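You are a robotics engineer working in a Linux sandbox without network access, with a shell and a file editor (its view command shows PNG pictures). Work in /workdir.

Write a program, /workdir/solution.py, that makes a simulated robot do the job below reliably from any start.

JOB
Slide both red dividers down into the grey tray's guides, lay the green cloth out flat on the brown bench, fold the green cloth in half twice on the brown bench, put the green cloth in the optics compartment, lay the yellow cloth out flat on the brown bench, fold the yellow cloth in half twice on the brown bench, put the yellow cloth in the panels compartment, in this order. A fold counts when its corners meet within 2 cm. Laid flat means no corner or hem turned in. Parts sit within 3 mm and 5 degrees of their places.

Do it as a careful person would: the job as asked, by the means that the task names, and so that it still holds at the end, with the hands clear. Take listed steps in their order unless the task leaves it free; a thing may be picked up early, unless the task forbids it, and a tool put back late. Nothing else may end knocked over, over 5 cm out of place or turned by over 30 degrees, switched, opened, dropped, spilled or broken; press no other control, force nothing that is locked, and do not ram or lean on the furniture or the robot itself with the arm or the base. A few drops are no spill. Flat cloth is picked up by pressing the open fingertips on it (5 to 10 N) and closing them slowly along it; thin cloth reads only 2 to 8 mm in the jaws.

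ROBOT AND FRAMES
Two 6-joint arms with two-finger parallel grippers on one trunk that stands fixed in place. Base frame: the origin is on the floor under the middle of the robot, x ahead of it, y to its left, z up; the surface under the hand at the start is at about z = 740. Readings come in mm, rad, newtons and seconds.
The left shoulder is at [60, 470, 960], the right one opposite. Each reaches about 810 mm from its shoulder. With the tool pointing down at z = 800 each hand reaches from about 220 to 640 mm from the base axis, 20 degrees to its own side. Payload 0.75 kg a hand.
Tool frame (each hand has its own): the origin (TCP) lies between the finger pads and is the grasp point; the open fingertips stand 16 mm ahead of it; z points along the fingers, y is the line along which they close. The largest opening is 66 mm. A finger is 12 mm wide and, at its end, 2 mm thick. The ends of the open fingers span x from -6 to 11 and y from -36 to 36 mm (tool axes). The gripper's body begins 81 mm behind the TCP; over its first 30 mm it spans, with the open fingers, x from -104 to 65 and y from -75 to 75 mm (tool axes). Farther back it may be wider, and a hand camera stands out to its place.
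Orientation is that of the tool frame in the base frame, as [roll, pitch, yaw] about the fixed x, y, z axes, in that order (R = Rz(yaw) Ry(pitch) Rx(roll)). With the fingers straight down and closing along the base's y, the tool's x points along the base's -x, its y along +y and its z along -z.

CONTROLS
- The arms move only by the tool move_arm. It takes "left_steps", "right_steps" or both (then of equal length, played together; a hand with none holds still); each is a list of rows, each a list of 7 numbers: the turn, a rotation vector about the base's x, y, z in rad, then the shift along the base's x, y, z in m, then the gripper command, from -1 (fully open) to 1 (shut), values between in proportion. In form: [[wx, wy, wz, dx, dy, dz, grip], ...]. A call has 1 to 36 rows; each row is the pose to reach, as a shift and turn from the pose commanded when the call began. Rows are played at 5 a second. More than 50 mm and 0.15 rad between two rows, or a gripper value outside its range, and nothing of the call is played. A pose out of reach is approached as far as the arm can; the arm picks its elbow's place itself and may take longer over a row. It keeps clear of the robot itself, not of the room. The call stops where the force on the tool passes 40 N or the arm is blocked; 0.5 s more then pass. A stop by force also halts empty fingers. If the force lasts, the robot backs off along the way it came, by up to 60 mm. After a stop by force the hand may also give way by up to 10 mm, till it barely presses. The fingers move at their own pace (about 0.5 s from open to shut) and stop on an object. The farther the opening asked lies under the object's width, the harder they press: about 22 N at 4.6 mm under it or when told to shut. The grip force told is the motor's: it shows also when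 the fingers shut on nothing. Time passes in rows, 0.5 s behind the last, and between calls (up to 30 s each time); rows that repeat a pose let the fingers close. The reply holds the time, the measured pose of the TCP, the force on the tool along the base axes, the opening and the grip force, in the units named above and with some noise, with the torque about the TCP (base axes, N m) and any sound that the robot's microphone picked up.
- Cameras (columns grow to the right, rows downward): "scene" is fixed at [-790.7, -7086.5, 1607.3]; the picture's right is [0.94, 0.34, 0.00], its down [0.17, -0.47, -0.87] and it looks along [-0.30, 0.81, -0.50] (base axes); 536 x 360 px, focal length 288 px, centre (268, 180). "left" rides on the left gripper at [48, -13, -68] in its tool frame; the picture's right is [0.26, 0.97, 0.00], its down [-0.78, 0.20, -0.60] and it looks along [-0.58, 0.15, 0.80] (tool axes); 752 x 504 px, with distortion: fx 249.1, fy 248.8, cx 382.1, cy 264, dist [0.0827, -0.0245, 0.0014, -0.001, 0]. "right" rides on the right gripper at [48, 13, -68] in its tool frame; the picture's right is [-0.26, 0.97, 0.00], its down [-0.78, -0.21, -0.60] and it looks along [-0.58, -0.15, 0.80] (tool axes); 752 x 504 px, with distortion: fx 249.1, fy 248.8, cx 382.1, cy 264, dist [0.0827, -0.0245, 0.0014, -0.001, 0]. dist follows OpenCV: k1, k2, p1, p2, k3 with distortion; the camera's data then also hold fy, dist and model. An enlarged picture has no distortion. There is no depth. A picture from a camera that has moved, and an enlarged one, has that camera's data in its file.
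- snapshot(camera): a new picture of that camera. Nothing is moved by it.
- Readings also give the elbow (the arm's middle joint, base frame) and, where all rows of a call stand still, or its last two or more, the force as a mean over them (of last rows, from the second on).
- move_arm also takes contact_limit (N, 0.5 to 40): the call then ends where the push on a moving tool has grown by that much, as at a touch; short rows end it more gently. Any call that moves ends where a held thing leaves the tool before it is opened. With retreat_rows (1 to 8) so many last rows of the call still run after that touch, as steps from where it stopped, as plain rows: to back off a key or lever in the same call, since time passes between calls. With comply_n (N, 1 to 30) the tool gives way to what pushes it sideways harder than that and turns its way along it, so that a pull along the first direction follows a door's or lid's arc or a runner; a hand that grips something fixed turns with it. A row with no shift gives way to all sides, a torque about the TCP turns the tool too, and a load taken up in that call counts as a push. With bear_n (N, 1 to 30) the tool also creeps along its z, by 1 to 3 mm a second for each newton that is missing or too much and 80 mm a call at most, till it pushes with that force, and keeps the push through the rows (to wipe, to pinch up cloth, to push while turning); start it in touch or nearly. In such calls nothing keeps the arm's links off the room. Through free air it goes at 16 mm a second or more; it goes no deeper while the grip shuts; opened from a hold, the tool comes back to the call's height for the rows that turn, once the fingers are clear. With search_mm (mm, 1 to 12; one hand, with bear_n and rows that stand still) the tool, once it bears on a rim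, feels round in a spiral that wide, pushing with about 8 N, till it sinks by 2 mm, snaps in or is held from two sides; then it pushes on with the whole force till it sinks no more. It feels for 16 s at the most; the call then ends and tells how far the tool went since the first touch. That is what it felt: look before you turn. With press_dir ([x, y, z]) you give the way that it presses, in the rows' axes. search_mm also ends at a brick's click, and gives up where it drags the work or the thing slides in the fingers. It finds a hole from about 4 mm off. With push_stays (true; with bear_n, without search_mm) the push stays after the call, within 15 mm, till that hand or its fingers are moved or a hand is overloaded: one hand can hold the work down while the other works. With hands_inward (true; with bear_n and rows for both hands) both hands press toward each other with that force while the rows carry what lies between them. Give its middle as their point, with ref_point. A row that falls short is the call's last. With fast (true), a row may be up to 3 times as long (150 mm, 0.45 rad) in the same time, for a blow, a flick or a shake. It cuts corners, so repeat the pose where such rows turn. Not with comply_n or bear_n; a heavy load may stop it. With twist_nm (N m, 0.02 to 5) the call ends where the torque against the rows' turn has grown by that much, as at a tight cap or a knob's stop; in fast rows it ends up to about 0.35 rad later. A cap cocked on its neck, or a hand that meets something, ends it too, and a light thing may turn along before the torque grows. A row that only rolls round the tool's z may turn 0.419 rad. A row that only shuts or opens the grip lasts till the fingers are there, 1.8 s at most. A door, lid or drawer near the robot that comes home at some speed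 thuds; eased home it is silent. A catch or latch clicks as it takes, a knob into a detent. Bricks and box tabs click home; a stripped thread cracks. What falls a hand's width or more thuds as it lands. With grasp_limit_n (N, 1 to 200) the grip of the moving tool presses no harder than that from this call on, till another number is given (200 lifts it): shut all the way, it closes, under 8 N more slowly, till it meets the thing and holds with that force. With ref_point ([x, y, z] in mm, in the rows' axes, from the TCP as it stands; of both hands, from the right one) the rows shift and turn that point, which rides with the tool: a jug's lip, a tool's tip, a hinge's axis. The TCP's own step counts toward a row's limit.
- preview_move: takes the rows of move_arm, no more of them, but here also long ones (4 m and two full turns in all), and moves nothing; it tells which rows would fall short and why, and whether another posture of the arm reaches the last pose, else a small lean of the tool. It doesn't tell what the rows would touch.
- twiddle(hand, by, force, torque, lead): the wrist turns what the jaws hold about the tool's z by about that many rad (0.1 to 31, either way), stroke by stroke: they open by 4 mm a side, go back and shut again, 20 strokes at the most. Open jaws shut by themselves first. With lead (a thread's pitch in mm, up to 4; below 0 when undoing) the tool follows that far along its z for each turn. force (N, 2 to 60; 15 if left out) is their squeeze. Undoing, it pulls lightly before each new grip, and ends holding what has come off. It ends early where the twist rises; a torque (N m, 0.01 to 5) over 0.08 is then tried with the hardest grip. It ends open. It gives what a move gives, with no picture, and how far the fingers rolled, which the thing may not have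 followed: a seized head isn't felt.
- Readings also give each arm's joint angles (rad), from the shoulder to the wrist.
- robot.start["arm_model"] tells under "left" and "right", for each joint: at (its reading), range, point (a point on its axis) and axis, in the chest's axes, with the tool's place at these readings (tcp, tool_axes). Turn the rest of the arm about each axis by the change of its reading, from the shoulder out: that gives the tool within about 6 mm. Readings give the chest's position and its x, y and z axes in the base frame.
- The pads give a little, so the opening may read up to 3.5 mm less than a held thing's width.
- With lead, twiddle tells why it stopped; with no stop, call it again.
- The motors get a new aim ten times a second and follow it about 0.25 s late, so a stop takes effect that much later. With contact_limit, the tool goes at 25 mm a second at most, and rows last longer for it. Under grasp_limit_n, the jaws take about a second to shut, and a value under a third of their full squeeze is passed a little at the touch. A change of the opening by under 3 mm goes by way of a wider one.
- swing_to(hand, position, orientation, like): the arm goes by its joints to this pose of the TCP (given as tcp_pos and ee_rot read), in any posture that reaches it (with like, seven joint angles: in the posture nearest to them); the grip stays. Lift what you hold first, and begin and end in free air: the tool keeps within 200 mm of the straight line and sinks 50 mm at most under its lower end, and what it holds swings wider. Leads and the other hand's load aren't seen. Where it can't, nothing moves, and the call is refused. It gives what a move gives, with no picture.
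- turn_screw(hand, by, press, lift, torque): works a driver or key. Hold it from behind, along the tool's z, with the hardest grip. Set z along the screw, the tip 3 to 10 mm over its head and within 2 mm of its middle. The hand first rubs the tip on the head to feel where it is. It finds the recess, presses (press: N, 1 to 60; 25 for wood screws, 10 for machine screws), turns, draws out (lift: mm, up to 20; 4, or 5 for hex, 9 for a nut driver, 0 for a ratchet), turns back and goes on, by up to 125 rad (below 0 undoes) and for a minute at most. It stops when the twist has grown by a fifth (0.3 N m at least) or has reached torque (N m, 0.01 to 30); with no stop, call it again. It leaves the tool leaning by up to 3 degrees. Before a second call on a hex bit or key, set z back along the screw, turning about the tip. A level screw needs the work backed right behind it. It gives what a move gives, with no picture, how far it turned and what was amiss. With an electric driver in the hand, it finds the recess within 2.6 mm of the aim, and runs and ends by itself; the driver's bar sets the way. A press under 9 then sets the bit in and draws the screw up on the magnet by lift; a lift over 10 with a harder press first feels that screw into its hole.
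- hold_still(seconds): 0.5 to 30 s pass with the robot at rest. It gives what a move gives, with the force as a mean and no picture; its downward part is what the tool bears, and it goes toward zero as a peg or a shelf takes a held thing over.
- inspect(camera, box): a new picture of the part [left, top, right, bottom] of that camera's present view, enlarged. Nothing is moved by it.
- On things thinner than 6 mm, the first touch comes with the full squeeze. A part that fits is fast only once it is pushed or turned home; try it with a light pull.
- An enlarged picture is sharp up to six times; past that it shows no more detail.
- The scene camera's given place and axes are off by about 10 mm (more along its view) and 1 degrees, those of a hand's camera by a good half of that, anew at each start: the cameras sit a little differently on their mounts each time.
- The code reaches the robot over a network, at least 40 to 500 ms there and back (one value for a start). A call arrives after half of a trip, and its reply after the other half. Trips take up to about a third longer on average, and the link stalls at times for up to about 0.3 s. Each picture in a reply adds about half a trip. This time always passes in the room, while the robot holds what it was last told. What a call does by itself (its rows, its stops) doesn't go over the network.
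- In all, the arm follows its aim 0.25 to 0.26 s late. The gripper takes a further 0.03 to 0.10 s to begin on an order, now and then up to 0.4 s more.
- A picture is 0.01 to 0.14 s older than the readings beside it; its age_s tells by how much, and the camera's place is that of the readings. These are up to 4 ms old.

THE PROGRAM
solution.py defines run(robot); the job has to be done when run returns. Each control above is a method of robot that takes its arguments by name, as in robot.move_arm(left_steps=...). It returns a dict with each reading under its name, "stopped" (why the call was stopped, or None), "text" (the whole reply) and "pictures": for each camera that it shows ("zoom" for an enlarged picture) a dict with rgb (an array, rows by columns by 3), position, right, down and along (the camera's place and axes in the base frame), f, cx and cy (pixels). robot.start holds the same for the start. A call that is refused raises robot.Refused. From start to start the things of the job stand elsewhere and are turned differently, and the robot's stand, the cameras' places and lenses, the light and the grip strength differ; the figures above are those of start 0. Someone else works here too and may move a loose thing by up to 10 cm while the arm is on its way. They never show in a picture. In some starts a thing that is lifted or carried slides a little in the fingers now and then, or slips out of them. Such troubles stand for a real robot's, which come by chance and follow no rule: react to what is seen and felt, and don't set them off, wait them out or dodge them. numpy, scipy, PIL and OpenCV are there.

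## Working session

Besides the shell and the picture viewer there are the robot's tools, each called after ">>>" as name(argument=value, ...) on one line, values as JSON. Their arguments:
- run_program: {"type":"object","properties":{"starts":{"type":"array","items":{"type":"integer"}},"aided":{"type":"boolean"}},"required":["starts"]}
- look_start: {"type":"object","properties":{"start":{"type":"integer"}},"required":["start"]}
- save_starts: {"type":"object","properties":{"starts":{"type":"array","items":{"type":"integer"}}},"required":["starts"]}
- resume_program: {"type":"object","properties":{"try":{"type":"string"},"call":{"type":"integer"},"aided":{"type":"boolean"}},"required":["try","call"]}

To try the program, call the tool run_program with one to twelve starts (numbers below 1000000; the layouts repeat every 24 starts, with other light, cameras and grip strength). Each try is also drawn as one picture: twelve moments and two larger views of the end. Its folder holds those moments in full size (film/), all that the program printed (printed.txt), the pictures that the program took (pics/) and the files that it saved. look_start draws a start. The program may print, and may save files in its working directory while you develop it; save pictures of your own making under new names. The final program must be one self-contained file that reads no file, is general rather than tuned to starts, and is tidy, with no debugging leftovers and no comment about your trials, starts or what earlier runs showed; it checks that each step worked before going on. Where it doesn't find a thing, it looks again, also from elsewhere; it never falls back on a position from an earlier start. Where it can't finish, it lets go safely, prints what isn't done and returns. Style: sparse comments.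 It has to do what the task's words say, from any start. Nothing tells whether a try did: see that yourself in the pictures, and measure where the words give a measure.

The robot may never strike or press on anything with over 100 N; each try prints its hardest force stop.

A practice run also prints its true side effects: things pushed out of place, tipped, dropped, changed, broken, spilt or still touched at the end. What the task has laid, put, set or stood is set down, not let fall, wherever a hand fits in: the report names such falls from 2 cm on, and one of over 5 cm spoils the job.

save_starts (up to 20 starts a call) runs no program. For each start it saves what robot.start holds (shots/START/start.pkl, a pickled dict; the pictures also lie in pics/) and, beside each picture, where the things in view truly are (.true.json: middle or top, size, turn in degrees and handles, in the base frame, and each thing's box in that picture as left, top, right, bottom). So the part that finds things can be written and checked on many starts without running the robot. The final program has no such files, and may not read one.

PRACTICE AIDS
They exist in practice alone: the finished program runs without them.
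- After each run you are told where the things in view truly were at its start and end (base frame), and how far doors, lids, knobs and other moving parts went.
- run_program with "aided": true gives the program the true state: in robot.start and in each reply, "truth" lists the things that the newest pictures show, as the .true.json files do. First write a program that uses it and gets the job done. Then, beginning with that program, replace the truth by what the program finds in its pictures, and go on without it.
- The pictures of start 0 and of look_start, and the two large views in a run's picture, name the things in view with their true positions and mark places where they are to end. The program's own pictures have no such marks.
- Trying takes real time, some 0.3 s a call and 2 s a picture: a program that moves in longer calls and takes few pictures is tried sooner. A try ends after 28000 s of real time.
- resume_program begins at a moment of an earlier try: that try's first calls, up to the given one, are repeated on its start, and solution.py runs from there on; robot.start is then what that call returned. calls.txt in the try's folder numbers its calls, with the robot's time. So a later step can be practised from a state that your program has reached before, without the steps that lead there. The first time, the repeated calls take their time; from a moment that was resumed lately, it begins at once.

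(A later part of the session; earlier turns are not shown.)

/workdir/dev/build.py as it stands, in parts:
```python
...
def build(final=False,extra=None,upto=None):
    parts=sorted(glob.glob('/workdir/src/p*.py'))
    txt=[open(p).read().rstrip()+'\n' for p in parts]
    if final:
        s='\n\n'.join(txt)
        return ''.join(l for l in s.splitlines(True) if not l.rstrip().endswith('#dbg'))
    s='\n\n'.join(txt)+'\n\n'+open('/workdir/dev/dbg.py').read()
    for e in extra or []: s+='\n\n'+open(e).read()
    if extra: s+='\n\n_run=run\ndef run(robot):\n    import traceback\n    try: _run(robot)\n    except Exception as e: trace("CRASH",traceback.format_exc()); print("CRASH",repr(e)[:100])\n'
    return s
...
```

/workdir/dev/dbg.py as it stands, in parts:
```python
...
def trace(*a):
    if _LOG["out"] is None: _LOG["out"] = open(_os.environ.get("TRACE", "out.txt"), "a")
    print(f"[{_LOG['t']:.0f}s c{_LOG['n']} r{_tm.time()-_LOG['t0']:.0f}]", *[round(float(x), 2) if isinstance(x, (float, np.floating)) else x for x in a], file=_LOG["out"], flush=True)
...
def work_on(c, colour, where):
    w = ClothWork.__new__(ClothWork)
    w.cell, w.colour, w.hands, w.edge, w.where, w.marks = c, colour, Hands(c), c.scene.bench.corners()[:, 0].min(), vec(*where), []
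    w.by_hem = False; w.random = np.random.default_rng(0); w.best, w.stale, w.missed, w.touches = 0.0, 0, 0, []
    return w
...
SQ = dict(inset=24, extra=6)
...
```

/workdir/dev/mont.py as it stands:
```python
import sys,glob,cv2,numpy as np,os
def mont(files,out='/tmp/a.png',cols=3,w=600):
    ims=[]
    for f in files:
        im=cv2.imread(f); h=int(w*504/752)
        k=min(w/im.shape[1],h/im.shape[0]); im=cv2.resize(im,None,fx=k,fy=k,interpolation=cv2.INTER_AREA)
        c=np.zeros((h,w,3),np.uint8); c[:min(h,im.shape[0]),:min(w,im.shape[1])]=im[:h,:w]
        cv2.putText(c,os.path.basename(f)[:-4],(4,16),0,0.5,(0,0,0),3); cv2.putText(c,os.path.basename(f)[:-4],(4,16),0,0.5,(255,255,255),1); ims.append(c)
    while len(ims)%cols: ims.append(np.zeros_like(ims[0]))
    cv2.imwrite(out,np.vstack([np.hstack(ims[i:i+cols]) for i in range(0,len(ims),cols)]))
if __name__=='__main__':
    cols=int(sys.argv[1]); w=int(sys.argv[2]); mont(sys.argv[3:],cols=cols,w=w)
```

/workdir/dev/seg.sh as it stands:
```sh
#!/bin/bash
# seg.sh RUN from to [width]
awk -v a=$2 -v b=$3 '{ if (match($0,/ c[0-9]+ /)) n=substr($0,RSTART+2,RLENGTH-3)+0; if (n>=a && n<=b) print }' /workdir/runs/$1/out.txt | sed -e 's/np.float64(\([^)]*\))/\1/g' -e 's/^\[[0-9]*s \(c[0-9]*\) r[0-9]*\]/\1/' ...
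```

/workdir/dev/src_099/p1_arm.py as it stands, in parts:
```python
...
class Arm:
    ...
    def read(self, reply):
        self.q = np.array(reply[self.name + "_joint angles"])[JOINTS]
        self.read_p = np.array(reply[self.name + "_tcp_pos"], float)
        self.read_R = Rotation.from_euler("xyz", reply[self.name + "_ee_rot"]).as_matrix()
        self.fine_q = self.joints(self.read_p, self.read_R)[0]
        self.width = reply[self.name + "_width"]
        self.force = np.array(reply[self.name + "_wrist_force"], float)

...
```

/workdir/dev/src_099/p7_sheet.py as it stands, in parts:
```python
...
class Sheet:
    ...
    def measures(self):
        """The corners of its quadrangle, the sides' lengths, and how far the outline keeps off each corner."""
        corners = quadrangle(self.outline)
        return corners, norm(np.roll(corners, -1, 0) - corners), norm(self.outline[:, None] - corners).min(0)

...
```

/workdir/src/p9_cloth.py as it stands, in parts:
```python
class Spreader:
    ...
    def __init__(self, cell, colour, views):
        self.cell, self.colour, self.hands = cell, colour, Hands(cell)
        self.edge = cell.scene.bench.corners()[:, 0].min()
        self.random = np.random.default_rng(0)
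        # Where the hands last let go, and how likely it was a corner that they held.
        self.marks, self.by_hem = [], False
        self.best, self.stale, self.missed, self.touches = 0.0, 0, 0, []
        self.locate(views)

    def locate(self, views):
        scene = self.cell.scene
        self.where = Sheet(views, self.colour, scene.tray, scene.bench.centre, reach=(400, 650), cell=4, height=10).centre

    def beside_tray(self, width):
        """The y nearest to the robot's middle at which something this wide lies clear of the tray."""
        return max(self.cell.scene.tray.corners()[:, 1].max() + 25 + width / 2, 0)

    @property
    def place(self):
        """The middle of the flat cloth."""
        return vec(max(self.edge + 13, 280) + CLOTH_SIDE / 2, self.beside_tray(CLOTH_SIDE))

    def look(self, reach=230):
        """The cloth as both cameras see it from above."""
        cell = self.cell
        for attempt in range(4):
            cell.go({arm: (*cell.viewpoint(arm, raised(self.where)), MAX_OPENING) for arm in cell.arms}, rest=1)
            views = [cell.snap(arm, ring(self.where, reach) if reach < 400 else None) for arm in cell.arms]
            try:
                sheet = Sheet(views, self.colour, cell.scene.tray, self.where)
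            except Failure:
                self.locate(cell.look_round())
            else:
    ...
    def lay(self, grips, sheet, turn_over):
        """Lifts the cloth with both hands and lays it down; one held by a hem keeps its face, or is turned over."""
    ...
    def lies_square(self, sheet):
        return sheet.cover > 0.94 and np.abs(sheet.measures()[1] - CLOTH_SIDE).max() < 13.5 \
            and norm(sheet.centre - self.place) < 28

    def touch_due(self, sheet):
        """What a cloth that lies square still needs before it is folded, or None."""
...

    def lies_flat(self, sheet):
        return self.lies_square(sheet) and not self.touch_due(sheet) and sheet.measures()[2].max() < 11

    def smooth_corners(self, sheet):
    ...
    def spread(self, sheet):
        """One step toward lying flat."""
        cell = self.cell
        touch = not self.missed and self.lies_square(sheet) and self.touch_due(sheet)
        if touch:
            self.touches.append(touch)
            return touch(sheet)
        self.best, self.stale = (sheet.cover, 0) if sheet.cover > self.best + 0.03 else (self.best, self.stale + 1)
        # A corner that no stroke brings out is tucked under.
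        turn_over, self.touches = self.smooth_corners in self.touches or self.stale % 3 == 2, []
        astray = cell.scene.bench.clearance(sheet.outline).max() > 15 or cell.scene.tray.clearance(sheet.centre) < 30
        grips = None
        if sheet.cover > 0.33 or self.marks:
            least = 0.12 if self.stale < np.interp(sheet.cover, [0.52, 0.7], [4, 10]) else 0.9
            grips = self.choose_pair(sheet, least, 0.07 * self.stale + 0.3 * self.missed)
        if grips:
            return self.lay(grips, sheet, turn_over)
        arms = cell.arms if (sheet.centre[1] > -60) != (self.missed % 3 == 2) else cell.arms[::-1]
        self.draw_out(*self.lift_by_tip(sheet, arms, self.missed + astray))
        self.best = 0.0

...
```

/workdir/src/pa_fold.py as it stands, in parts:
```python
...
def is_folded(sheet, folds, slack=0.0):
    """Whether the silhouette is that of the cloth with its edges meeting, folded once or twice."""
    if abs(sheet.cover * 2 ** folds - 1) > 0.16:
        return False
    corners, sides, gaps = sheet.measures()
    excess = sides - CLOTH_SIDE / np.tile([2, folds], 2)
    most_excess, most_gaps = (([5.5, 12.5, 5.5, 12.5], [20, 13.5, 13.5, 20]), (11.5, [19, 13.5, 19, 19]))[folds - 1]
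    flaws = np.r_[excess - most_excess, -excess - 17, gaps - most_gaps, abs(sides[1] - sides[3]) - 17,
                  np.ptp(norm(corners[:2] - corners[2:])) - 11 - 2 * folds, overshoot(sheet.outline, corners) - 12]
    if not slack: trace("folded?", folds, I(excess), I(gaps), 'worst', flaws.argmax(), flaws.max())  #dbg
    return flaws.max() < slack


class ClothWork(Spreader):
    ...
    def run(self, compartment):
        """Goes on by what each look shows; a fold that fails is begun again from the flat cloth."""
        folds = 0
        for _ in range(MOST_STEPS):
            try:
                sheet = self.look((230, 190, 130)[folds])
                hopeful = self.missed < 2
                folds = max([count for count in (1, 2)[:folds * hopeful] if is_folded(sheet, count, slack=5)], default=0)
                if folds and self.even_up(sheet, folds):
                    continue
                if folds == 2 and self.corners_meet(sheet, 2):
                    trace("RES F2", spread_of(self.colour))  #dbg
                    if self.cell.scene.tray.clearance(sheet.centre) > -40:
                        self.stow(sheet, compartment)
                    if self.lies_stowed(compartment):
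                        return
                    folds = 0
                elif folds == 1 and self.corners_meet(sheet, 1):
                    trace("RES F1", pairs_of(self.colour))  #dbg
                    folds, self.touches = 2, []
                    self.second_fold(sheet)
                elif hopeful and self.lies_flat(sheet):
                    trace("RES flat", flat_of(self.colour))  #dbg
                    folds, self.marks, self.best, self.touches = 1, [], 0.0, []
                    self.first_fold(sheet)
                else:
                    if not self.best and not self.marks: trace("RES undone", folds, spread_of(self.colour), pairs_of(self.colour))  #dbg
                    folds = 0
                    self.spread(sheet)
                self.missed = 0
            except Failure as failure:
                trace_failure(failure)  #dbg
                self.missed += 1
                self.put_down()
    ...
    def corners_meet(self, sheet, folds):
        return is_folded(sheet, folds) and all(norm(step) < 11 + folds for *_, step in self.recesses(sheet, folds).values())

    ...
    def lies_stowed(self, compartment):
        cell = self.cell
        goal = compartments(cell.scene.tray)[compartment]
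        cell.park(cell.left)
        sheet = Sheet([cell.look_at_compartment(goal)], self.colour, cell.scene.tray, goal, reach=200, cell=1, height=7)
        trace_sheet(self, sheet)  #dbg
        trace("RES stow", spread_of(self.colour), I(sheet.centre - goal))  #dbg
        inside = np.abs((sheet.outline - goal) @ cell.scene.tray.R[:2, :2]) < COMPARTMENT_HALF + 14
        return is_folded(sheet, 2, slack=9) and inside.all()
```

View /tmp/a.png

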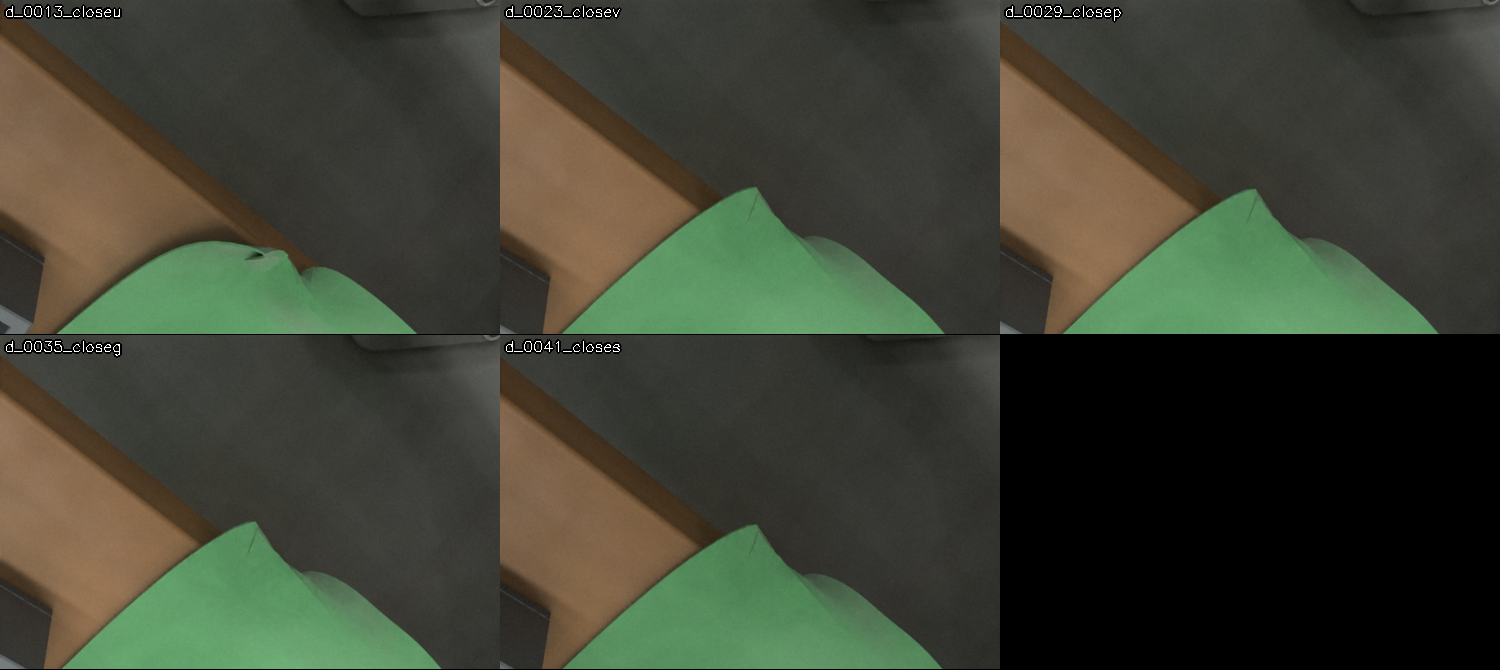

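```bash
cd /workdir; echo "base='098_start40',do='gspgs'" > dev/queue.txt
```

```text
(no output)
```

>>> resume_program(try="098_start40", call=230, aided=true)

```text
start 40: the program ran to its end; ended at 565 s after 92 calls; force stops 0; side effects: none; picture: runs/103_start40/film.png
truly, at the start (base frame, mm): divider middle [413.0, -40.0, 762.0], turned 82.0 degrees; divider middle [647.0, 96.0, 762.0], turned 143.0 degrees; green cloth middle [377.0, 423.0, 758.0], its own corners [[397.0, 409.0, 741.0], [362.0, 348.0, 743.0], [385.0, 439.0, 793.0], [414.0, 539.0, 742.0]], 27% lying open; brown bench top [635.0, 50.0, 740.0], turned -90.0 degrees; optics compartment top [415.0, -260.0, 744.0], turned -90.0 degrees; yellow cloth middle [596.0, 260.0, 755.0], its own corners [[640.0, 383.0, 741.0], [594.0, 282.0, 741.0], [565.0, 177.0, 741.0], [554.0, 314.0, 758.0]], 32% lying open; panels compartment top [639.0, -260.0, 744.0], turned -90.0 degrees; cloth tray middle [527.0, -260.0, 757.0], turned -90.0 degrees
truly, at the end (base frame, mm): divider middle [549.0, -261.0, 766.0], turned 90.0 degrees; divider middle [507.0, -259.0, 766.0], turned 90.0 degrees; green cloth middle [384.0, 10.0, 743.0], its own corners [[294.0, -95.0, 741.0], [520.0, -111.0, 741.0], [499.0, 152.0, 748.0], [264.0, 93.0, 734.0]], 86% lying open; brown bench top [635.0, 50.0, 740.0], turned -90.0 degrees; optics compartment top [415.0, -260.0, 744.0], turned -90.0 degrees; yellow cloth middle [593.0, 402.0, 754.0], its own corners [[673.0, 405.0, 756.0], [534.0, 464.0, 743.0], [612.0, 389.0, 740.0], [625.0, 389.0, 741.0]], 22% lying open; cloth tray middle [527.0, -260.0, 757.0], turned -90.0 degrees
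```

```bash
cd /workdir; r=$(ls -d runs/* | tail -1); cut -c1-170 $r/out.txt; python dev/mont.py 5 300 $r/d_*close*
```

```text
[0s c0 r1] base='098_start40',do='gspgs' 09:16:27
[425s c3 r3] look green area 0.982 sure 1.00 sides [261. 257. 257. 265.] gaps [ 0.3  9.2 18.8  4.9] [[566, 130], [305, 129], [304, -128], [561, -135]]
[425s c3 r3]    truth [[322, -113, 4], [557, -134, 1], [565, 130, 7], [309, 120, 1]] 0.96 15.0
[448s c9 r36] closed [([-0.3, -3.2, 3.1], 1.6), ([1.2, -2.8, 3.1], 2.0)]
[449s c10 r39] took [('l', 1.6, 0, 0.3), ('r', 2.0, 44, 0.3)]
[449s c11 r40] took l[326, 69, 17]w1.6 r[324, -114, 19]w2.0 [[325, -111, 24], [549, -126, 1], [547, 140, 5], [303, 101, 1]] 0.88 30.0
[451s c13 r44] stretch 185.42 183.17 1.6 2.0
[451s c14 r45] pulled l[324, 69, 19]w1.6 r[323, -114, 20]w2.0 [[323, -111, 25], [548, -124, 1], [545, 141, 5], [307, 102, 1]] 0.87 32.0
[459s c20 r55] look green area 0.959 sure 0.93 sides [261. 245. 256. 266.] gaps [ 1.8  9.6 15.2  6.4] [[549, 140], [288, 123], [297, -122], [552, -126]]
[459s c20 r55]    truth [[318, -107, 12], [548, -124, 1], [547, 140, 7], [291, 110, 1]] 0.92 15.0
[473s c28 r74] closed [([0.3, -1.7, 3.3], 2.4), ([-2.8, 1.2, 1.7], 2.4)]
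[475s c29 r79] took [('l', 2.0, 0, 0.3), ('r', 2.4, 134, 0.06)]
[475s c30 r80] took l[313, 63, 18]w2.0 r[318, -105, 18]w2.4 [[322, -106, 17], [547, -122, 1], [544, 143, 5], [293, 96, 1]] 0.89 31.0
[477s c32 r83] stretch 172.28 168.55 2.0 2.0
[477s c33 r85] pulled l[313, 61, 24]w2.0 r[317, -107, 20]w2.0 [[321, -108, 19], [546, -120, 1], [541, 144, 5], [293, 92, 1]] 0.89 37.0
[485s c39 r95] look green area 0.936 sure 0.85 sides [266. 231. 256. 269.] gaps [ 5.5 13.3 25.2  5.3] [[544, 148], [281, 108], [294, -122], [550, -121]]
[485s c39 r95]    truth [[315, -101, 2], [546, -120, 1], [541, 144, 6], [291, 97, 1]] 0.91 21.0
[497s c46 r107] closed [([-2.8, -2.2, 2.2], 2.8)]
[499s c47 r109] took [('r', 2.0, 134, 0.05)]
[499s c48 r111] plucked r[327, -98, 18]w2.0 [[324, -93, 16], [545, -121, 1], [541, 143, 6], [287, 100, -1]] 0.9 33.0
[507s c53 r119] look green area 0.942 sure 0.84 sides [263. 236. 256. 268.] gaps [ 4.5 10.  26.   5.2] [[544, 147], [283, 112], [293, -124], [549, -121]]
[507s c53 r119]    truth [[315, -101, 4], [545, -121, 1], [541, 144, 6], [287, 100, -1]] 0.92 18.0
[524s c61 r144] closed [([-1.2, -2.7, 3.3], 2.0), ([-0.4, 1.2, 2.5], 2.0)]
[525s c62 r148] took [('l', 2.0, 0, 0.3), ('r', 1.6, 45, 0.3)]
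[525s c63 r149] took l[308, 52, 20]w2.0 r[315, -99, 21]w1.6 [[319, -93, 22], [534, -117, 1], [528, 148, 5], [287, 83, 1]] 0.83 40.0
[527s c65 r153] stretch 153.81 151.46 2.0 1.6
[527s c66 r154] pulled l[306, 54, 23]w2.0 r[314, -98, 23]w1.6 [[318, -91, 24], [532, -115, 1], [525, 150, 6], [286, 83, 1]] 0.81 44.0
[536s c72 r165] look green area 0.884 sure 0.81 sides [266. 210. 252. 267.] gaps [ 5.9 10.7 22.1  6.8] [[532, 151], [271, 96], [286, -113], [538, -116]]
[536s c72 r165]    truth [[308, -89, 9], [532, -115, 1], [526, 149, 6], [281, 90, -3]] 0.86 27.0
[549s c78 r178] closed [([1.7, 0.8, 3.8], 3.2), ([-0.4, 1.9, 3.4], 1.6)]
[550s c79 r181] took [('l', 2.4, -15, 0.3), ('r', 1.6, -46, 0.3)]
[550s c80 r182] took l[300, 40, 19]w2.4 r[312, -90, 19]w1.6 [[309, -86, 16], [525, -108, 1], [499, 156, 6], [284, 76, 0]] 0.77 33.0
[553s c83 r187] stretch 154.85 152.11 2.4 1.6
[553s c84 r188] pulled l[296, 51, 21]w2.4 r[310, -100, 24]w1.6 [[308, -96, 22], [525, -106, 1], [502, 157, 7], [277, 88, 4]] 0.81 36.0
[562s c90 r197] look green area 0.885 sure 0.77 sides [256. 222. 250. 265.] gaps [ 3.2 10.1 27.   7.5] [[509, 157], [258, 103], [281, -118], [531, -107]]
[562s c90 r197]    truth [[299, -90, 1], [525, -106, 1], [504, 157, 8], [269, 98, -6]] 0.86 22.0
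[564s c92 r200] RES g [2, 10, 15, 6] s [5, 13, 25, 5] p [5, 10, 26, 5] g [6, 11, 22, 7] s [3, 10, 27, 8] 09:19:46
```

```bash
cd /workdir; dev/seg.sh 098_start46 120 390 170 | grep -E 'look|truth|pair |laid|apart' | cut -c1-120 | sed 's/look green area//; s/sure [0-9.]* //' | head -90; python dev/mont.py 7 215 $(ls runs/098_start46/d_*sheet.jpg | tail -24 | head -21)
```

```text
c125 laid 1.0 l[504,276,13]w2.2 r[501,-53,17]w1.9 [[499,-56,34],[383,109,1],[507,265,26],[430,119,2]] 0.32 34.0
c130  0.381 sides [192. 195. 164. 356.] gaps [ 25.6  11.  112.7  10.2] [[529,316],[410,164],[36
c130    truth [[478,-52,19],[383,109,1],[505,289,37],[429,120,5]] 0.4 37.0
c130 pair 0.55 [([423.0,112.0],44,1.0),([496.0,-36.0],38,0.8)]
c144 laid 1.0 l[483,127,13]w1.9 r[484,-55,13]w1.9 [[473,-67,27],[444,129,12],[296,190,1],[310,-43,21]] 0.75 31.0
c149  0.793 sides [217. 264. 236. 230.] gaps [13.1 18.4 25.   8.5] [[497,166],[283,199],[284,-6
c149    truth [[481,-68,16],[446,139,2],[296,190,1],[310,-43,22]] 0.77 23.0
c149 pair 0.24 [([297.0,33.0],38,0.5),([502.0,-48.0],38,0.48)]
c162 laid 1.0 l[503,199,12]w1.9 r[502,-53,17]w1.9 [[508,-71,37],[301,13,1],[381,253,10],[455,156,7]] 0.68 37.0
c167  0.712 sides [137. 260. 226. 272.] gaps [0.5 6.5 1.2 3.3] [[509,220],[378,261],[303,12],[5
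c167    truth [[517,-54,35],[302,12,1],[382,255,9],[453,159,6]] 0.69 35.0
c167 pair 1.7 [([383.0,244.0],32.0,1.0),([316.0,25.0],32.0,1.0)]
c182 laid -1.0 l[299,153,7]w1.9 r[302,-82,15]w1.6 [[534,-110,1],[303,-88,30],[299,158,22],[521,128,1]] 0.9 30.0
c187  0.979 sides [256. 258. 261. 262.] gaps [20.7  5.5  5.7  5.8] [[546,150],[291,165],[277,-9
c187    truth [[533,-110,1],[273,-87,1],[290,160,18],[520,128,1]] 0.96 18.0
c190 apart 9.7 9.7
c191 apart 9.7 6.63
c192 apart 9.7 2.12
c196  0.992 sides [253. 262. 266. 261.] gaps [19.9  5.1  3.   5. ] [[545,149],[292,165],[270,-9
c196    truth [[532,-112,1],[269,-95,1],[290,160,18],[521,128,1]] 0.97 18.0
c204  0.982 sides [248. 262. 268. 258.] gaps [16.7  4.8  2.9  7.6] [[539,146],[292,165],[270,-9
c204    truth [[532,-112,1],[269,-95,1],[290,160,18],[518,128,1]] 0.96 18.0
c204 pair 2.25 [([297.0,145.0],32.0,1.0),([279.0,-81.0],32.0,1.0)]
c217 laid 1.0 l[523,153,17]w1.9 r[522,-76,14]w1.6 [[304,-102,7],[523,-76,11],[522,176,22],[314,142,15]] 0.85 32.0
c222  0.993 sides [268. 265. 252. 259.] gaps [ 4.1 20.5  8.4  6. ] [[559,169],[291,160],[299,-1
c222    truth [[303,-102,7],[548,-75,9],[555,169,4],[314,142,15]] 0.96 15.0
c225 apart 15.56 15.56
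c226 apart 15.56 8.11
c227 apart 15.56 4.18
c232  1.018 sides [266. 266. 260. 263.] gaps [ 2.8 17.5  6.9  6.8] [[552,174],[286,165],[294,-1
c232    truth [[298,-99,7],[549,-76,9],[550,174,3],[307,147,12]] 0.99 13.0
c245  1.014 sides [267. 265. 258. 262.] gaps [ 3.2 16.3  6.9  6.2] [[552,174],[285,164],[295,-1
c245    truth [[299,-98,8],[549,-75,9],[550,174,3],[297,152,21]] 0.99 21.0
c253  1.006 sides [266. 261. 257. 263.] gaps [ 4.  15.4  5.5  7. ] [[553,175],[286,163],[296,-9
c253    truth [[298,-95,7],[549,-75,9],[550,174,2],[298,151,21]] 0.98 21.0
c253 pair 0.8 [([538.0,166.0],32.0,1.0),([298.0,141.0],32.0,1.0)]
c268 laid 1.0 l[520,156,13]w1.6 r[520,-75,14]w1.6 [[317,-121,1],[292,138,1],[519,172,18],[522,-55,28]] 0.86 28.0
c273  1.010 sides [263. 265. 263. 260.] gaps [ 0.9  7.   6.3 16.2] [[548,169],[287,139],[317,-1
c273    truth [[317,-121,1],[292,138,1],[548,171,5],[567,-70,1]] 0.98 21.0
c286  0.989 sides [264. 265. 258. 254.] gaps [ 0.9  5.3  9.2 17.5] [[550,169],[289,137],[317,-1
c286    truth [[318,-121,1],[292,137,1],[548,171,5],[559,-55,1]] 0.97 19.0
c289 apart 14.6 14.6
c290 apart 14.6 6.12
c291 apart 14.6 2.93
c296  1.012 sides [264. 268. 259. 260.] gaps [ 0.2  5.1  4.5 16.7] [[544,175],[281,147],[314,-1
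c296    truth [[314,-117,1],[283,146,1],[543,177,5],[553,-60,1]] 0.99 13.0
c304  1.003 sides [265. 270. 257. 255.] gaps [ 1.1  4.7  6.2 15. ] [[544,175],[281,147],[314,-1
c304    truth [[315,-117,1],[283,146,1],[543,177,5],[550,-57,1]] 0.98 13.0
c304 pair 1.04 [([291.0,122.0],32.0,1.0),([320.0,-101.0],32.0,1.0)]
c318 laid 1.0 l[522,141,15]w1.6 r[521,-76,16]w2.2 [[521,-89,16],[521,149,15],[302,179,1],[311,-66,14]] 0.86 26.0
c323  1.009 sides [267. 263. 262. 260.] gaps [11.1  3.5 17.6  5.8] [[569,166],[302,180],[293,-8
c323    truth [[544,-91,14],[558,155,9],[301,179,1],[312,-65,14]] 0.98 14.0
c336  1.003 sides [263. 264. 260. 260.] gaps [ 6.   3.9 13.5  6.6] [[565,166],[302,180],[295,-8
c336    truth [[544,-91,14],[560,160,8],[301,179,1],[303,-72,20]] 0.98 20.0
c349  0.997 sides [265. 263. 256. 261.] gaps [ 6.9  3.3 13.   6.5] [[566,166],[302,180],[296,-8
c349    truth [[546,-94,3],[560,160,8],[301,179,1],[303,-71,20]] 0.98 20.0
c349 pair 0.94 [([312.0,164.0],32.0,1.0),([313.0,-70.0],32.0,1.0)]
c362 laid 1.0 l[521,159,14]w7.0 r[522,-75,14]w1.6 [[291,-96,1],[281,159,1],[524,176,20],[521,-65,27]] 0.91 31.0
c367  1.012 sides [265. 265. 260. 260.] gaps [3.7 7.6 5.6 8.7] [[544,178],[279,166],[291,-99],[
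c367    truth [[292,-96,1],[282,159,1],[536,173,17],[551,-71,1]] 0.99 17.0
c370 apart 10.08 10.08
c371 apart 10.08 5.73
c372 apart 10.08 0.49
c376  1.029 sides [267. 266. 261. 265.] gaps [3.7 7.8 4.2 7.9] [[542,184],[276,170],[293,-96],[
c376    truth [[293,-94,1],[278,162,1],[536,179,13],[554,-73,1]] 1.0 13.0
c389  1.019 sides [266. 267. 260. 261.] gaps [4.5 7.  6.1 7.8] [[543,184],[277,169],[293,-97],[
c389    truth [[293,-94,1],[280,164,1],[536,179,12],[552,-70,1]] 0.99 12.0
```

View /tmp/a.png

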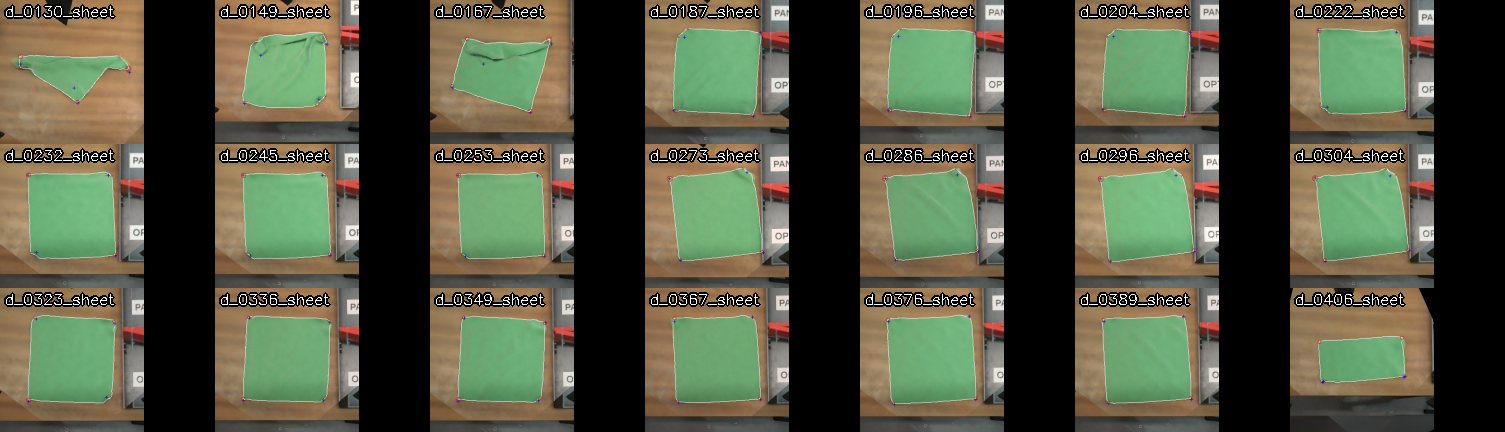

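```bash
cd /workdir; python - <<'E'
p='src/p9_cloth.py'; s=open(p).read()
s=s.replace("self.best, self.stale, self.missed, self.touches = 0.0, 0, 0, []","self.best, self.stale, self.missed, self.touches, self.tucks = 0.0, 0, 0, [], 0")
s=s.replace('''    def lies_flat(self, sheet):
        return self.lies_square(sheet) and not self.touch_due(sheet) and sheet.measures()[2].max() < 11
''','''    @property
    def leeway(self):
        """A corner that stays turned in however often the cloth is laid anew is caught in itself, and is put up with."""
        return 11.0 * (self.tucks > MOST_TUCKS)

    def lies_flat(self, sheet):
        return self.lies_square(sheet) and not self.touch_due(sheet) and sheet.measures()[2].max() < 11 + self.leeway
''')
s=s.replace('''        turn_over, self.touches = self.smooth_corners in self.touches or self.stale % 3 == 2, []
''','''        tucked, self.touches = self.smooth_corners in self.touches, []
        self.tucks += tucked
''')
s=s.replace("return self.lay(grips, sheet, turn_over)","return self.lay(grips, sheet, turn_over=tucked or self.stale % 3 == 2)")
s="MOST_TUCKS = 6\n\n\n"+s
open(p,'w').write(s)
p='src/pa_fold.py'; s=open(p).read()
s=s.replace("if is_folded(sheet, count, slack=5)]","if is_folded(sheet, count, 5 + self.leeway)]")
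s=s.replace("return is_folded(sheet, folds) and all(","return is_folded(sheet, folds, self.leeway) and all(")
s=s.replace('''                    folds, self.marks, self.best, self.touches = 1, [], 0.0, []
''','''                    folds, self.marks, self.best, self.touches = 1, [], 0.0, []
                    self.tucks *= sheet.measures()[2].max() > 11
''')
s=s.replace('''                    if self.lies_stowed(compartment):
                        return
''','''                    if self.lies_stowed(compartment):
                        if self.leeway:
                            print(f"Not done: a corner of the {self.colour} cloth stays turned in.")
                        return
''')
s=s.replace("return is_folded(sheet, 2, slack=9) and inside.all()","return is_folded(sheet, 2, 12 + self.leeway) and inside.all()")
s=s.replace("    if not slack: trace(","    trace(")
open(p,'w').write(s)
p='dev/dbg.py'; s=open(p).read()
s=s.replace("w.touches = 0.0, 0, 0, []","w.touches = 0.0, 0, 0, []; w.tucks = SQ.get('tucks', 0)")
open(p,'w').write(s)
E
echo "base='098_start40',do='r',sq=dict(tucks=7)" > dev/queue.txt; echo "MOST_STEPS=12" > dev/x40.py; python dev/build.py dev/x37.py dev/x40.py
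```

```text
built 2524 lines
```

>>> resume_program(try="098_start40", call=230, aided=true)

```text
start 40: the program ran to its end; ended at 771 s after 187 calls; force stops 0; side effects: none; picture: runs/104_start40/film.png
truly, at the start (base frame, mm): divider middle [413.0, -40.0, 762.0], turned 82.0 degrees; divider middle [647.0, 96.0, 762.0], turned 143.0 degrees; green cloth middle [377.0, 423.0, 758.0], its own corners [[397.0, 409.0, 741.0], [362.0, 348.0, 743.0], [385.0, 439.0, 793.0], [414.0, 539.0, 742.0]], 27% lying open; brown bench top [635.0, 50.0, 740.0], turned -90.0 degrees; optics compartment top [415.0, -260.0, 744.0], turned -90.0 degrees; yellow cloth middle [596.0, 260.0, 755.0], its own corners [[640.0, 383.0, 741.0], [594.0, 282.0, 741.0], [565.0, 177.0, 741.0], [554.0, 314.0, 758.0]], 32% lying open; panels compartment top [639.0, -260.0, 744.0], turned -90.0 degrees; cloth tray middle [527.0, -260.0, 757.0], turned -90.0 degrees
truly, at the end (base frame, mm): divider middle [549.0, -261.0, 766.0], turned 90.0 degrees; divider middle [507.0, -259.0, 766.0], turned 90.0 degrees; green cloth middle [493.0, -52.0, 748.0], its own corners [[375.0, -136.0, 754.0], [500.0, -117.0, 745.0], [522.0, 116.0, 745.0], [466.0, -82.0, 744.0]], 34% lying open; brown bench top [635.0, 50.0, 740.0], turned -90.0 degrees; optics compartment top [415.0, -260.0, 744.0], turned -90.0 degrees; yellow cloth middle [593.0, 402.0, 754.0], its own corners [[673.0, 405.0, 756.0], [534.0, 464.0, 743.0], [612.0, 389.0, 740.0], [625.0, 389.0, 741.0]], 22% lying open; cloth tray middle [527.0, -260.0, 757.0], turned -90.0 degrees
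```

```bash
cd /workdir; r=$(ls -d runs/* | tail -1); cut -c1-170 $r/out.txt; python dev/mont.py 6 250 $r/d_*sheet*
```

```text
[0s c0 r1] base='098_start40',do='r',sq=dict(tucks=7) 09:21:16
[425s c3 r3] look green area 0.982 sure 1.00 sides [260. 257. 257. 265.] gaps [ 2.1  8.9 19.2  4.4] [[566, 130], [305, 129], [304, -127], [561, -135]]
[425s c3 r3]    truth [[322, -113, 4], [557, -134, 1], [565, 130, 7], [309, 120, 1]] 0.96 15.0
[427s c6 r5] look green area 0.981 sure 1.00 sides [260. 257. 257. 265.] gaps [ 1.   8.9 18.7  4.3] [[566, 130], [305, 129], [305, -128], [561, -135]]
[427s c6 r5]    truth [[322, -113, 4], [557, -134, 1], [565, 130, 7], [309, 120, 1]] 0.96 15.0
[427s c6 r5] RES undone 0 max 355 pairs [233. 236.] open 0.96 top 15.0 L[256, 10, 6] R[-235, 21, 3]
[444s c14 r22] look green area 0.986 sure 1.00 sides [261. 258. 258. 263.] gaps [ 0.4  4.8 17.5  4.1] [[565, 129], [305, 127], [303, -131], [561, -134]]
[444s c14 r22]    truth [[322, -115, 4], [557, -134, 1], [565, 128, 7], [304, 124, 1]] 0.96 14.0
[444s c14 r22] RES undone 0 max 361 pairs [236. 240.] open 0.96 top 14.0 L[261, 4, 6] R[-235, 19, 3]
[460s c22 r37] look green area 0.986 sure 1.00 sides [262. 259. 257. 263.] gaps [ 1.1  5.1 19.8  3.2] [[566, 129], [304, 127], [304, -132], [560, -134]]
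[460s c22 r37]    truth [[323, -116, 4], [557, -134, 1], [565, 128, 7], [304, 124, 1]] 0.96 15.0
[460s c22 r37] RES flat dt -18 z [4, 1, 7, 1] open 0.96 top 15.0
[460s c22 r37] skew 0.6
[463s c24 r40] motion [0.13 0.07] -0.86 0.71 52
[463s c25 r41] motion [ 0.28 -1.4 ] 0.07 0.77 55
[473s c30 r52] closed [([1.6, 0.2, 3.3], 2.0), ([0.2, 2.8, 3.3], 1.6)]
[474s c31 r55] took [('l', 2.0, -90, 0.3), ('r', 1.6, 89, 0.3)]
[474s c32 r56] took l[435, 113, 21]w2.0 r[433, -118, 21]w1.6 [[355, -116, 5], [542, -133, 1], [546, 133, 7], [327, 122, 1]] 0.82 33.0
[477s c34 r61] hanging l[433, 113, 135]w2.0 r[433, -119, 135]w1.6 [[381, -109, 69], [451, -129, 24], [456, 134, 22], [410, 123, 25]] 0.23 146.0
[477s c34 r61] pair_way 0 1
[484s c36 r77] laid l[425, 236, 14]w2.0 r[422, 6, 13]w1.6 [[342, 8, 6], [335, -10, 1], [312, 256, 1], [318, 247, 2]] 0.45 24.0
[491s c41 r86] look green area 0.493 sure 1.00 sides [134. 257. 128. 261.] gaps [11.8  3.8 20.4  4.5] [[441, 253], [307, 251], [314, -6], [443, -8]]
[491s c41 r86]    truth [[342, 8, 6], [336, -10, 1], [312, 255, 1], [318, 246, 2]] 0.49 17.0
[491s c41 r86] folded? 1 [3, -5, -3, -1] [12, 4, 20, 5] worst 10 6.88
[491s c41 r86] RES recess 1 [[-8, 9], [4, -20]] L[6, -9, 1] R[6, 18, 5]
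[498s c44 r90] slide [[-8, 9], [4, -20]]
[501s c45 r96] slide [[-1, 1], [6, -8]]
[502s c46 r98] slide [[1, -2], [1, 1]]
[509s c51 r106] look green area 0.496 sure 1.00 sides [133. 262. 129. 259.] gaps [12.5  3.3 17.5  3.1] [[433, 240], [301, 228], [324, -33], [453, -19]]
[509s c51 r106]    truth [[344, -12, 9], [342, -33, 1], [303, 230, 1], [305, 219, 2]] 0.48 21.0
[509s c51 r106] folded? 1 [2, 0, -2, -3] [13, 3, 18, 3] worst 10 4.01
[509s c51 r106] RES recess 1 [[-1, 10], [15, -29]] L[2, -11, 1] R[2, 21, 8]
[515s c54 r111] slide [[-1, 10], [11, -21]]
[518s c55 r116] slide [[1, 2], [8, -6]]
[520s c56 r119] slide [[-1, -3], [-2, 3]]
[525s c61 r126] look green area 0.501 sure 1.00 sides [135. 264. 128. 260.] gaps [11.7  5.8 15.7  2.7] [[431, 223], [298, 204], [342, -56], [469, -34]]
[525s c61 r126]    truth [[359, -35, 8], [358, -56, 1], [304, 206, 1], [302, 194, 1]] 0.49 21.0
[525s c61 r126] folded? 1 [4, 2, -3, -2] [12, 6, 16, 3] worst 10 2.21
[525s c61 r126] RES recess 1 [[2, 12], [16, -25]] L[-2, -12, 0] R[1, 21, 7]
[531s c64 r131] slide [[2, 12], [13, -20]]
[534s c65 r137] slide [[3, -1], [3, -5]]
[536s c66 r140] slide [[0, -2], [-1, 1]]
[540s c70 r145] look green area 0.504 sure 1.00 sides [138. 265. 125. 261.] gaps [ 8.3 12.9 11.6  3.1] [[428, 209], [293, 183], [360, -74], [482, -47]]
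[540s c70 r145]    truth [[372, -54, 6], [371, -73, 1], [306, 187, 1], [299, 168, 1]] 0.49 20.0
[540s c70 r145] folded? 1 [7, 3, -6, -1] [8, 13, 12, 3] worst 0 1.53
[540s c70 r145] RES recess 1 [[7, 19], [15, -22]] L[-7, -19, 0] R[1, 19, 5]
[540s c70 r145] folded? 1 [7, 3, -6, -1] [8, 13, 12, 3] worst 0 1.53
[540s c70 r145] RES undone 1 max 268 pairs [20. 20.] open 0.49 top 20.0 L[-7, -19, 0] R[1, 19, 5]
[540s c70 r145] pair 0.42 [([447.0, -26.0], 44, 0.39), ([402.0, 173.0], 44, 0.33)]
[553s c74 r168] closed [([-0.9, -2.1, 3.5], 2.0), ([-2.3, 8.5, 4.4], 2.0)]
[554s c75 r172] took [('l', 1.6, -117, 0.3), ('r', 2.0, 4, 0.3)]
[554s c76 r173] took l[401, 169, 21]w1.6 r[437, -21, 16]w2.0 [[384, -32, 5], [370, -41, 1], [315, 191, 1], [316, 176, 1]] 0.39 33.0
[558s c77 r182] lifted 1 [  11. -128.   -6.] 193.42 1.6 2.0
[560s c79 r186] stretch 198.69 196.02 1.6 2.0
[560s c79 r186] pair_way 0 1
[565s c81 r198] laid 1.0 l[522, 95, 15]w1.6 r[521, -97, 14]w2.0 [[475, -96, 3], [402, -120, 1], [426, 141, 1], [477, 106, 2]] 0.47 46.0
[573s c86 r207] look green area 0.503 sure 1.00 sides [131. 259. 134. 259.] gaps [8.2 5.9 4.6 6.2] [[550, 127], [419, 139], [401, -119], [535, -131]]
[573s c86 r207]    truth [[475, -101, 9], [402, -119, 1], [426, 141, 1], [478, 104, 2]] 0.5 33.0
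[573s c86 r207] pair 0.71 [([449.0, 108.0], 44, 0.48), ([435.0, -94.0], 44, 0.5)]
[596s c92 r242] closed [([-1.4, -4.6, 3.1], 2.0), ([1.1, 5.5, 3.2], 1.6)]
[598s c93 r246] took [('l', 2.0, -53, 0.3), ('r', 1.6, 39, 0.3)]
[598s c94 r247] took l[446, 103, 18]w2.0 r[433, -89, 21]w1.6 [[467, -96, 22], [398, -99, 16], [416, 128, 21], [465, 85, 22]] 0.38 40.0
[601s c95 r255] lifted 1 [ -4. -50.  44.] 192.32 2.0 1.6
[603s c97 r259] stretch 197.34 194.87 2.0 1.6
[603s c97 r259] pair_way 0 1
[609s c99 r276] laid 1.0 l[522, 98, 14]w2.0 r[519, -96, 13]w1.6 [[369, -128, 2], [490, -91, 1], [492, 121, 10], [345, 107, 1]] 0.71 24.0
[616s c104 r285] look green area 0.780 sure 1.00 sides [224. 259. 215. 235.] gaps [ 3.8 15.2 22.1 19.5] [[557, 97], [333, 111], [343, -148], [557, -138]]
[616s c104 r285]    truth [[370, -130, 2], [492, -93, 2], [529, 124, 20], [345, 106, 1]] 0.74 22.0
[616s c104 r285] pair 0.66 [([534.0, -117.0], 32.0, 1.0), ([541.0, 112.0], 32.0, 1.0)]
[620s c106 r288] motion [-1.53 -0.71] -0.19 0.91 60
[620s c107 r289] motion [-3.73  1.27] 0.88 0.93 54
[628s c112 r303] closed [([4.8, 1.1, 4.6], 1.6), ([4.7, -3.7, 3.4], 1.6)]
[629s c113 r306] took [('l', 1.6, -83, 0.45), ('r', 1.6, 75, 0.3)]
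[629s c114 r307] took l[515, 106, 17]w1.6 r[505, -110, 12]w1.6 [[368, -131, 2], [484, -72, 13], [514, 120, 13], [340, 102, 1]] 0.69 38.0
[633s c115 r315] lifted 1 [ -3. -81.  79.] 216.06 1.6 1.6
[635s c117 r318] stretch 231.17 231.31 1.6 1.6
[635s c117 r318] pair_way 0 1
[641s c119 r334] laid 1.0 l[540, 115, 14]w1.6 r[538, -116, 15]w1.6 [[389, -150, 5], [506, -98, 9], [541, 129, 11], [329, 82, 1]] 0.74 32.0
[648s c124 r343] look green area 0.789 sure 1.00 sides [228. 258. 204. 249.] gaps [ 8.9 12.3 23.9 22.6] [[546, 108], [319, 84], [362, -170], [564, -141]]
[648s c124 r343]    truth [[389, -150, 5], [500, -85, 6], [536, 129, 13], [328, 81, 1]] 0.76 29.0
[648s c124 r343] pair 0.35 [([344.0, 41.0], 38, 0.5), ([541.0, 111.0], 38, 0.8)]
[672s c130 r380] closed [([-2.0, -0.7, 2.5], 1.6), ([-0.6, -0.8, 4.1], 1.6)]
[674s c131 r383] took [('l', 1.6, -68, 0.3), ('r', 1.6, -179, 0.3)]
[674s c132 r384] took l[541, 113, 15]w1.6 r[342, 38, 16]w1.6 [[371, -132, 5], [484, -79, 1], [538, 125, 25], [327, 69, 1]] 0.7 27.0
[678s c133 r395] lifted 1 [-69.  -0. 138.] 213.02 1.6 1.6
[682s c137 r404] stretch 241.13 239.35 1.6 2.0
[682s c137 r404] pair_way 0 1
[688s c139 r419] laid 1.0 l[534, 137, 14]w1.6 r[533, -98, 16]w1.6 [[362, -73, 6], [456, 28, 1], [525, 141, 27], [518, -87, 12]] 0.57 27.0
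[696s c144 r429] look green area 0.571 sure 1.00 sides [201. 260. 191. 244.] gaps [ 8.4 88.3 17.2 15. ] [[574, 129], [375, 162], [348, -97], [539, -113]]
[696s c144 r429]    truth [[365, -73, 7], [456, 28, 1], [537, 157, 11], [509, -75, 1]] 0.57 27.0
[696s c144 r429] pair 0.39 [([545.0, 136.0], 38, 0.64), ([392.0, -26.0], 44, 0.5)]
[708s c150 r445] STOP stopped in row 7 (left hand): the held thing left the tool; the commanded pose is now the measured one
[709s c151 r449] closed [([1.3, -0.6, 2.5], 1.6), ([4.1, -1.9, 3.7], 1.6)]
[711s c152 r452] took [('l', 1.6, -82, 0.3), ('r', 1.6, -3, 0.3)]
[711s c153 r453] took l[545, 136, 15]w1.6 r[390, -26, 17]w1.6 [[364, -60, 13], [457, 22, 1], [543, 158, 26], [503, -76, 1]] 0.5 41.0
[715s c154 r463] lifted 1 [-44. -38.  41.] 224.75 1.6 1.6
[722s c161 r478] stretch 300.1 297.33 1.6 1.6
[722s c161 r478] pair_way 0 1
[728s c163 r492] laid 1.0 l[534, 193, 16]w1.6 r[530, -98, 11]w1.6 [[504, -112, 4], [443, 24, 6], [526, 202, 31], [449, 71, 1]] 0.32 39.0
[735s c168 r501] look green area 0.399 sure 1.00 sides [162. 320. 120. 250.] gaps [ 1.4 77.1 35.2 19.5] [[590, 117], [465, 219], [451, -101], [567, -131]]
[735s c168 r501]    truth [[509, -123, 4], [441, 19, 4], [533, 178, 5], [451, 71, 1]] 0.39 27.0
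[735s c168 r501] pair 0.31 [([535.0, 162.0], 38, 0.51), ([481.0, 12.0], 44, 0.97)]
[747s c174 r513] STOP stopped in row 4 (left hand): the held thing left the tool; the commanded pose is now the measured one
[750s c175 r522] closed [([-1.0, -0.4, 2.2], 2.0), ([0.1, 2.1, 5.4], 2.4)]
[752s c176 r525] took [('l', 2.0, -73, 0.3), ('r', 2.4, 52, 0.45)]
[752s c177 r526] took l[534, 163, 13]w2.0 r[480, 10, 14]w2.4 [[498, -122, 4], [455, 4, 1], [530, 181, 23], [454, 62, 1]] 0.34 32.0
[756s c178 r536] lifted 1 [-19. -54.  72.] 162.74 1.6 2.4
[761s c183 r550] stretch 214.3 212.21 1.6 2.4
[761s c183 r550] pair_way 0 1
[767s c185 r568] laid 1.0 l[530, 112, 15]w1.6 r[527, -97, 14]w2.4 [[379, -129, 13], [501, -109, 4], [521, 129, 24], [470, -73, 5]] 0.31 37.0
[771s c187 r575] FAIL the green cloth doesn't stay folded < run
[771s c187 r575] RES the green cloth doesn't stay folded 09:30:51
```

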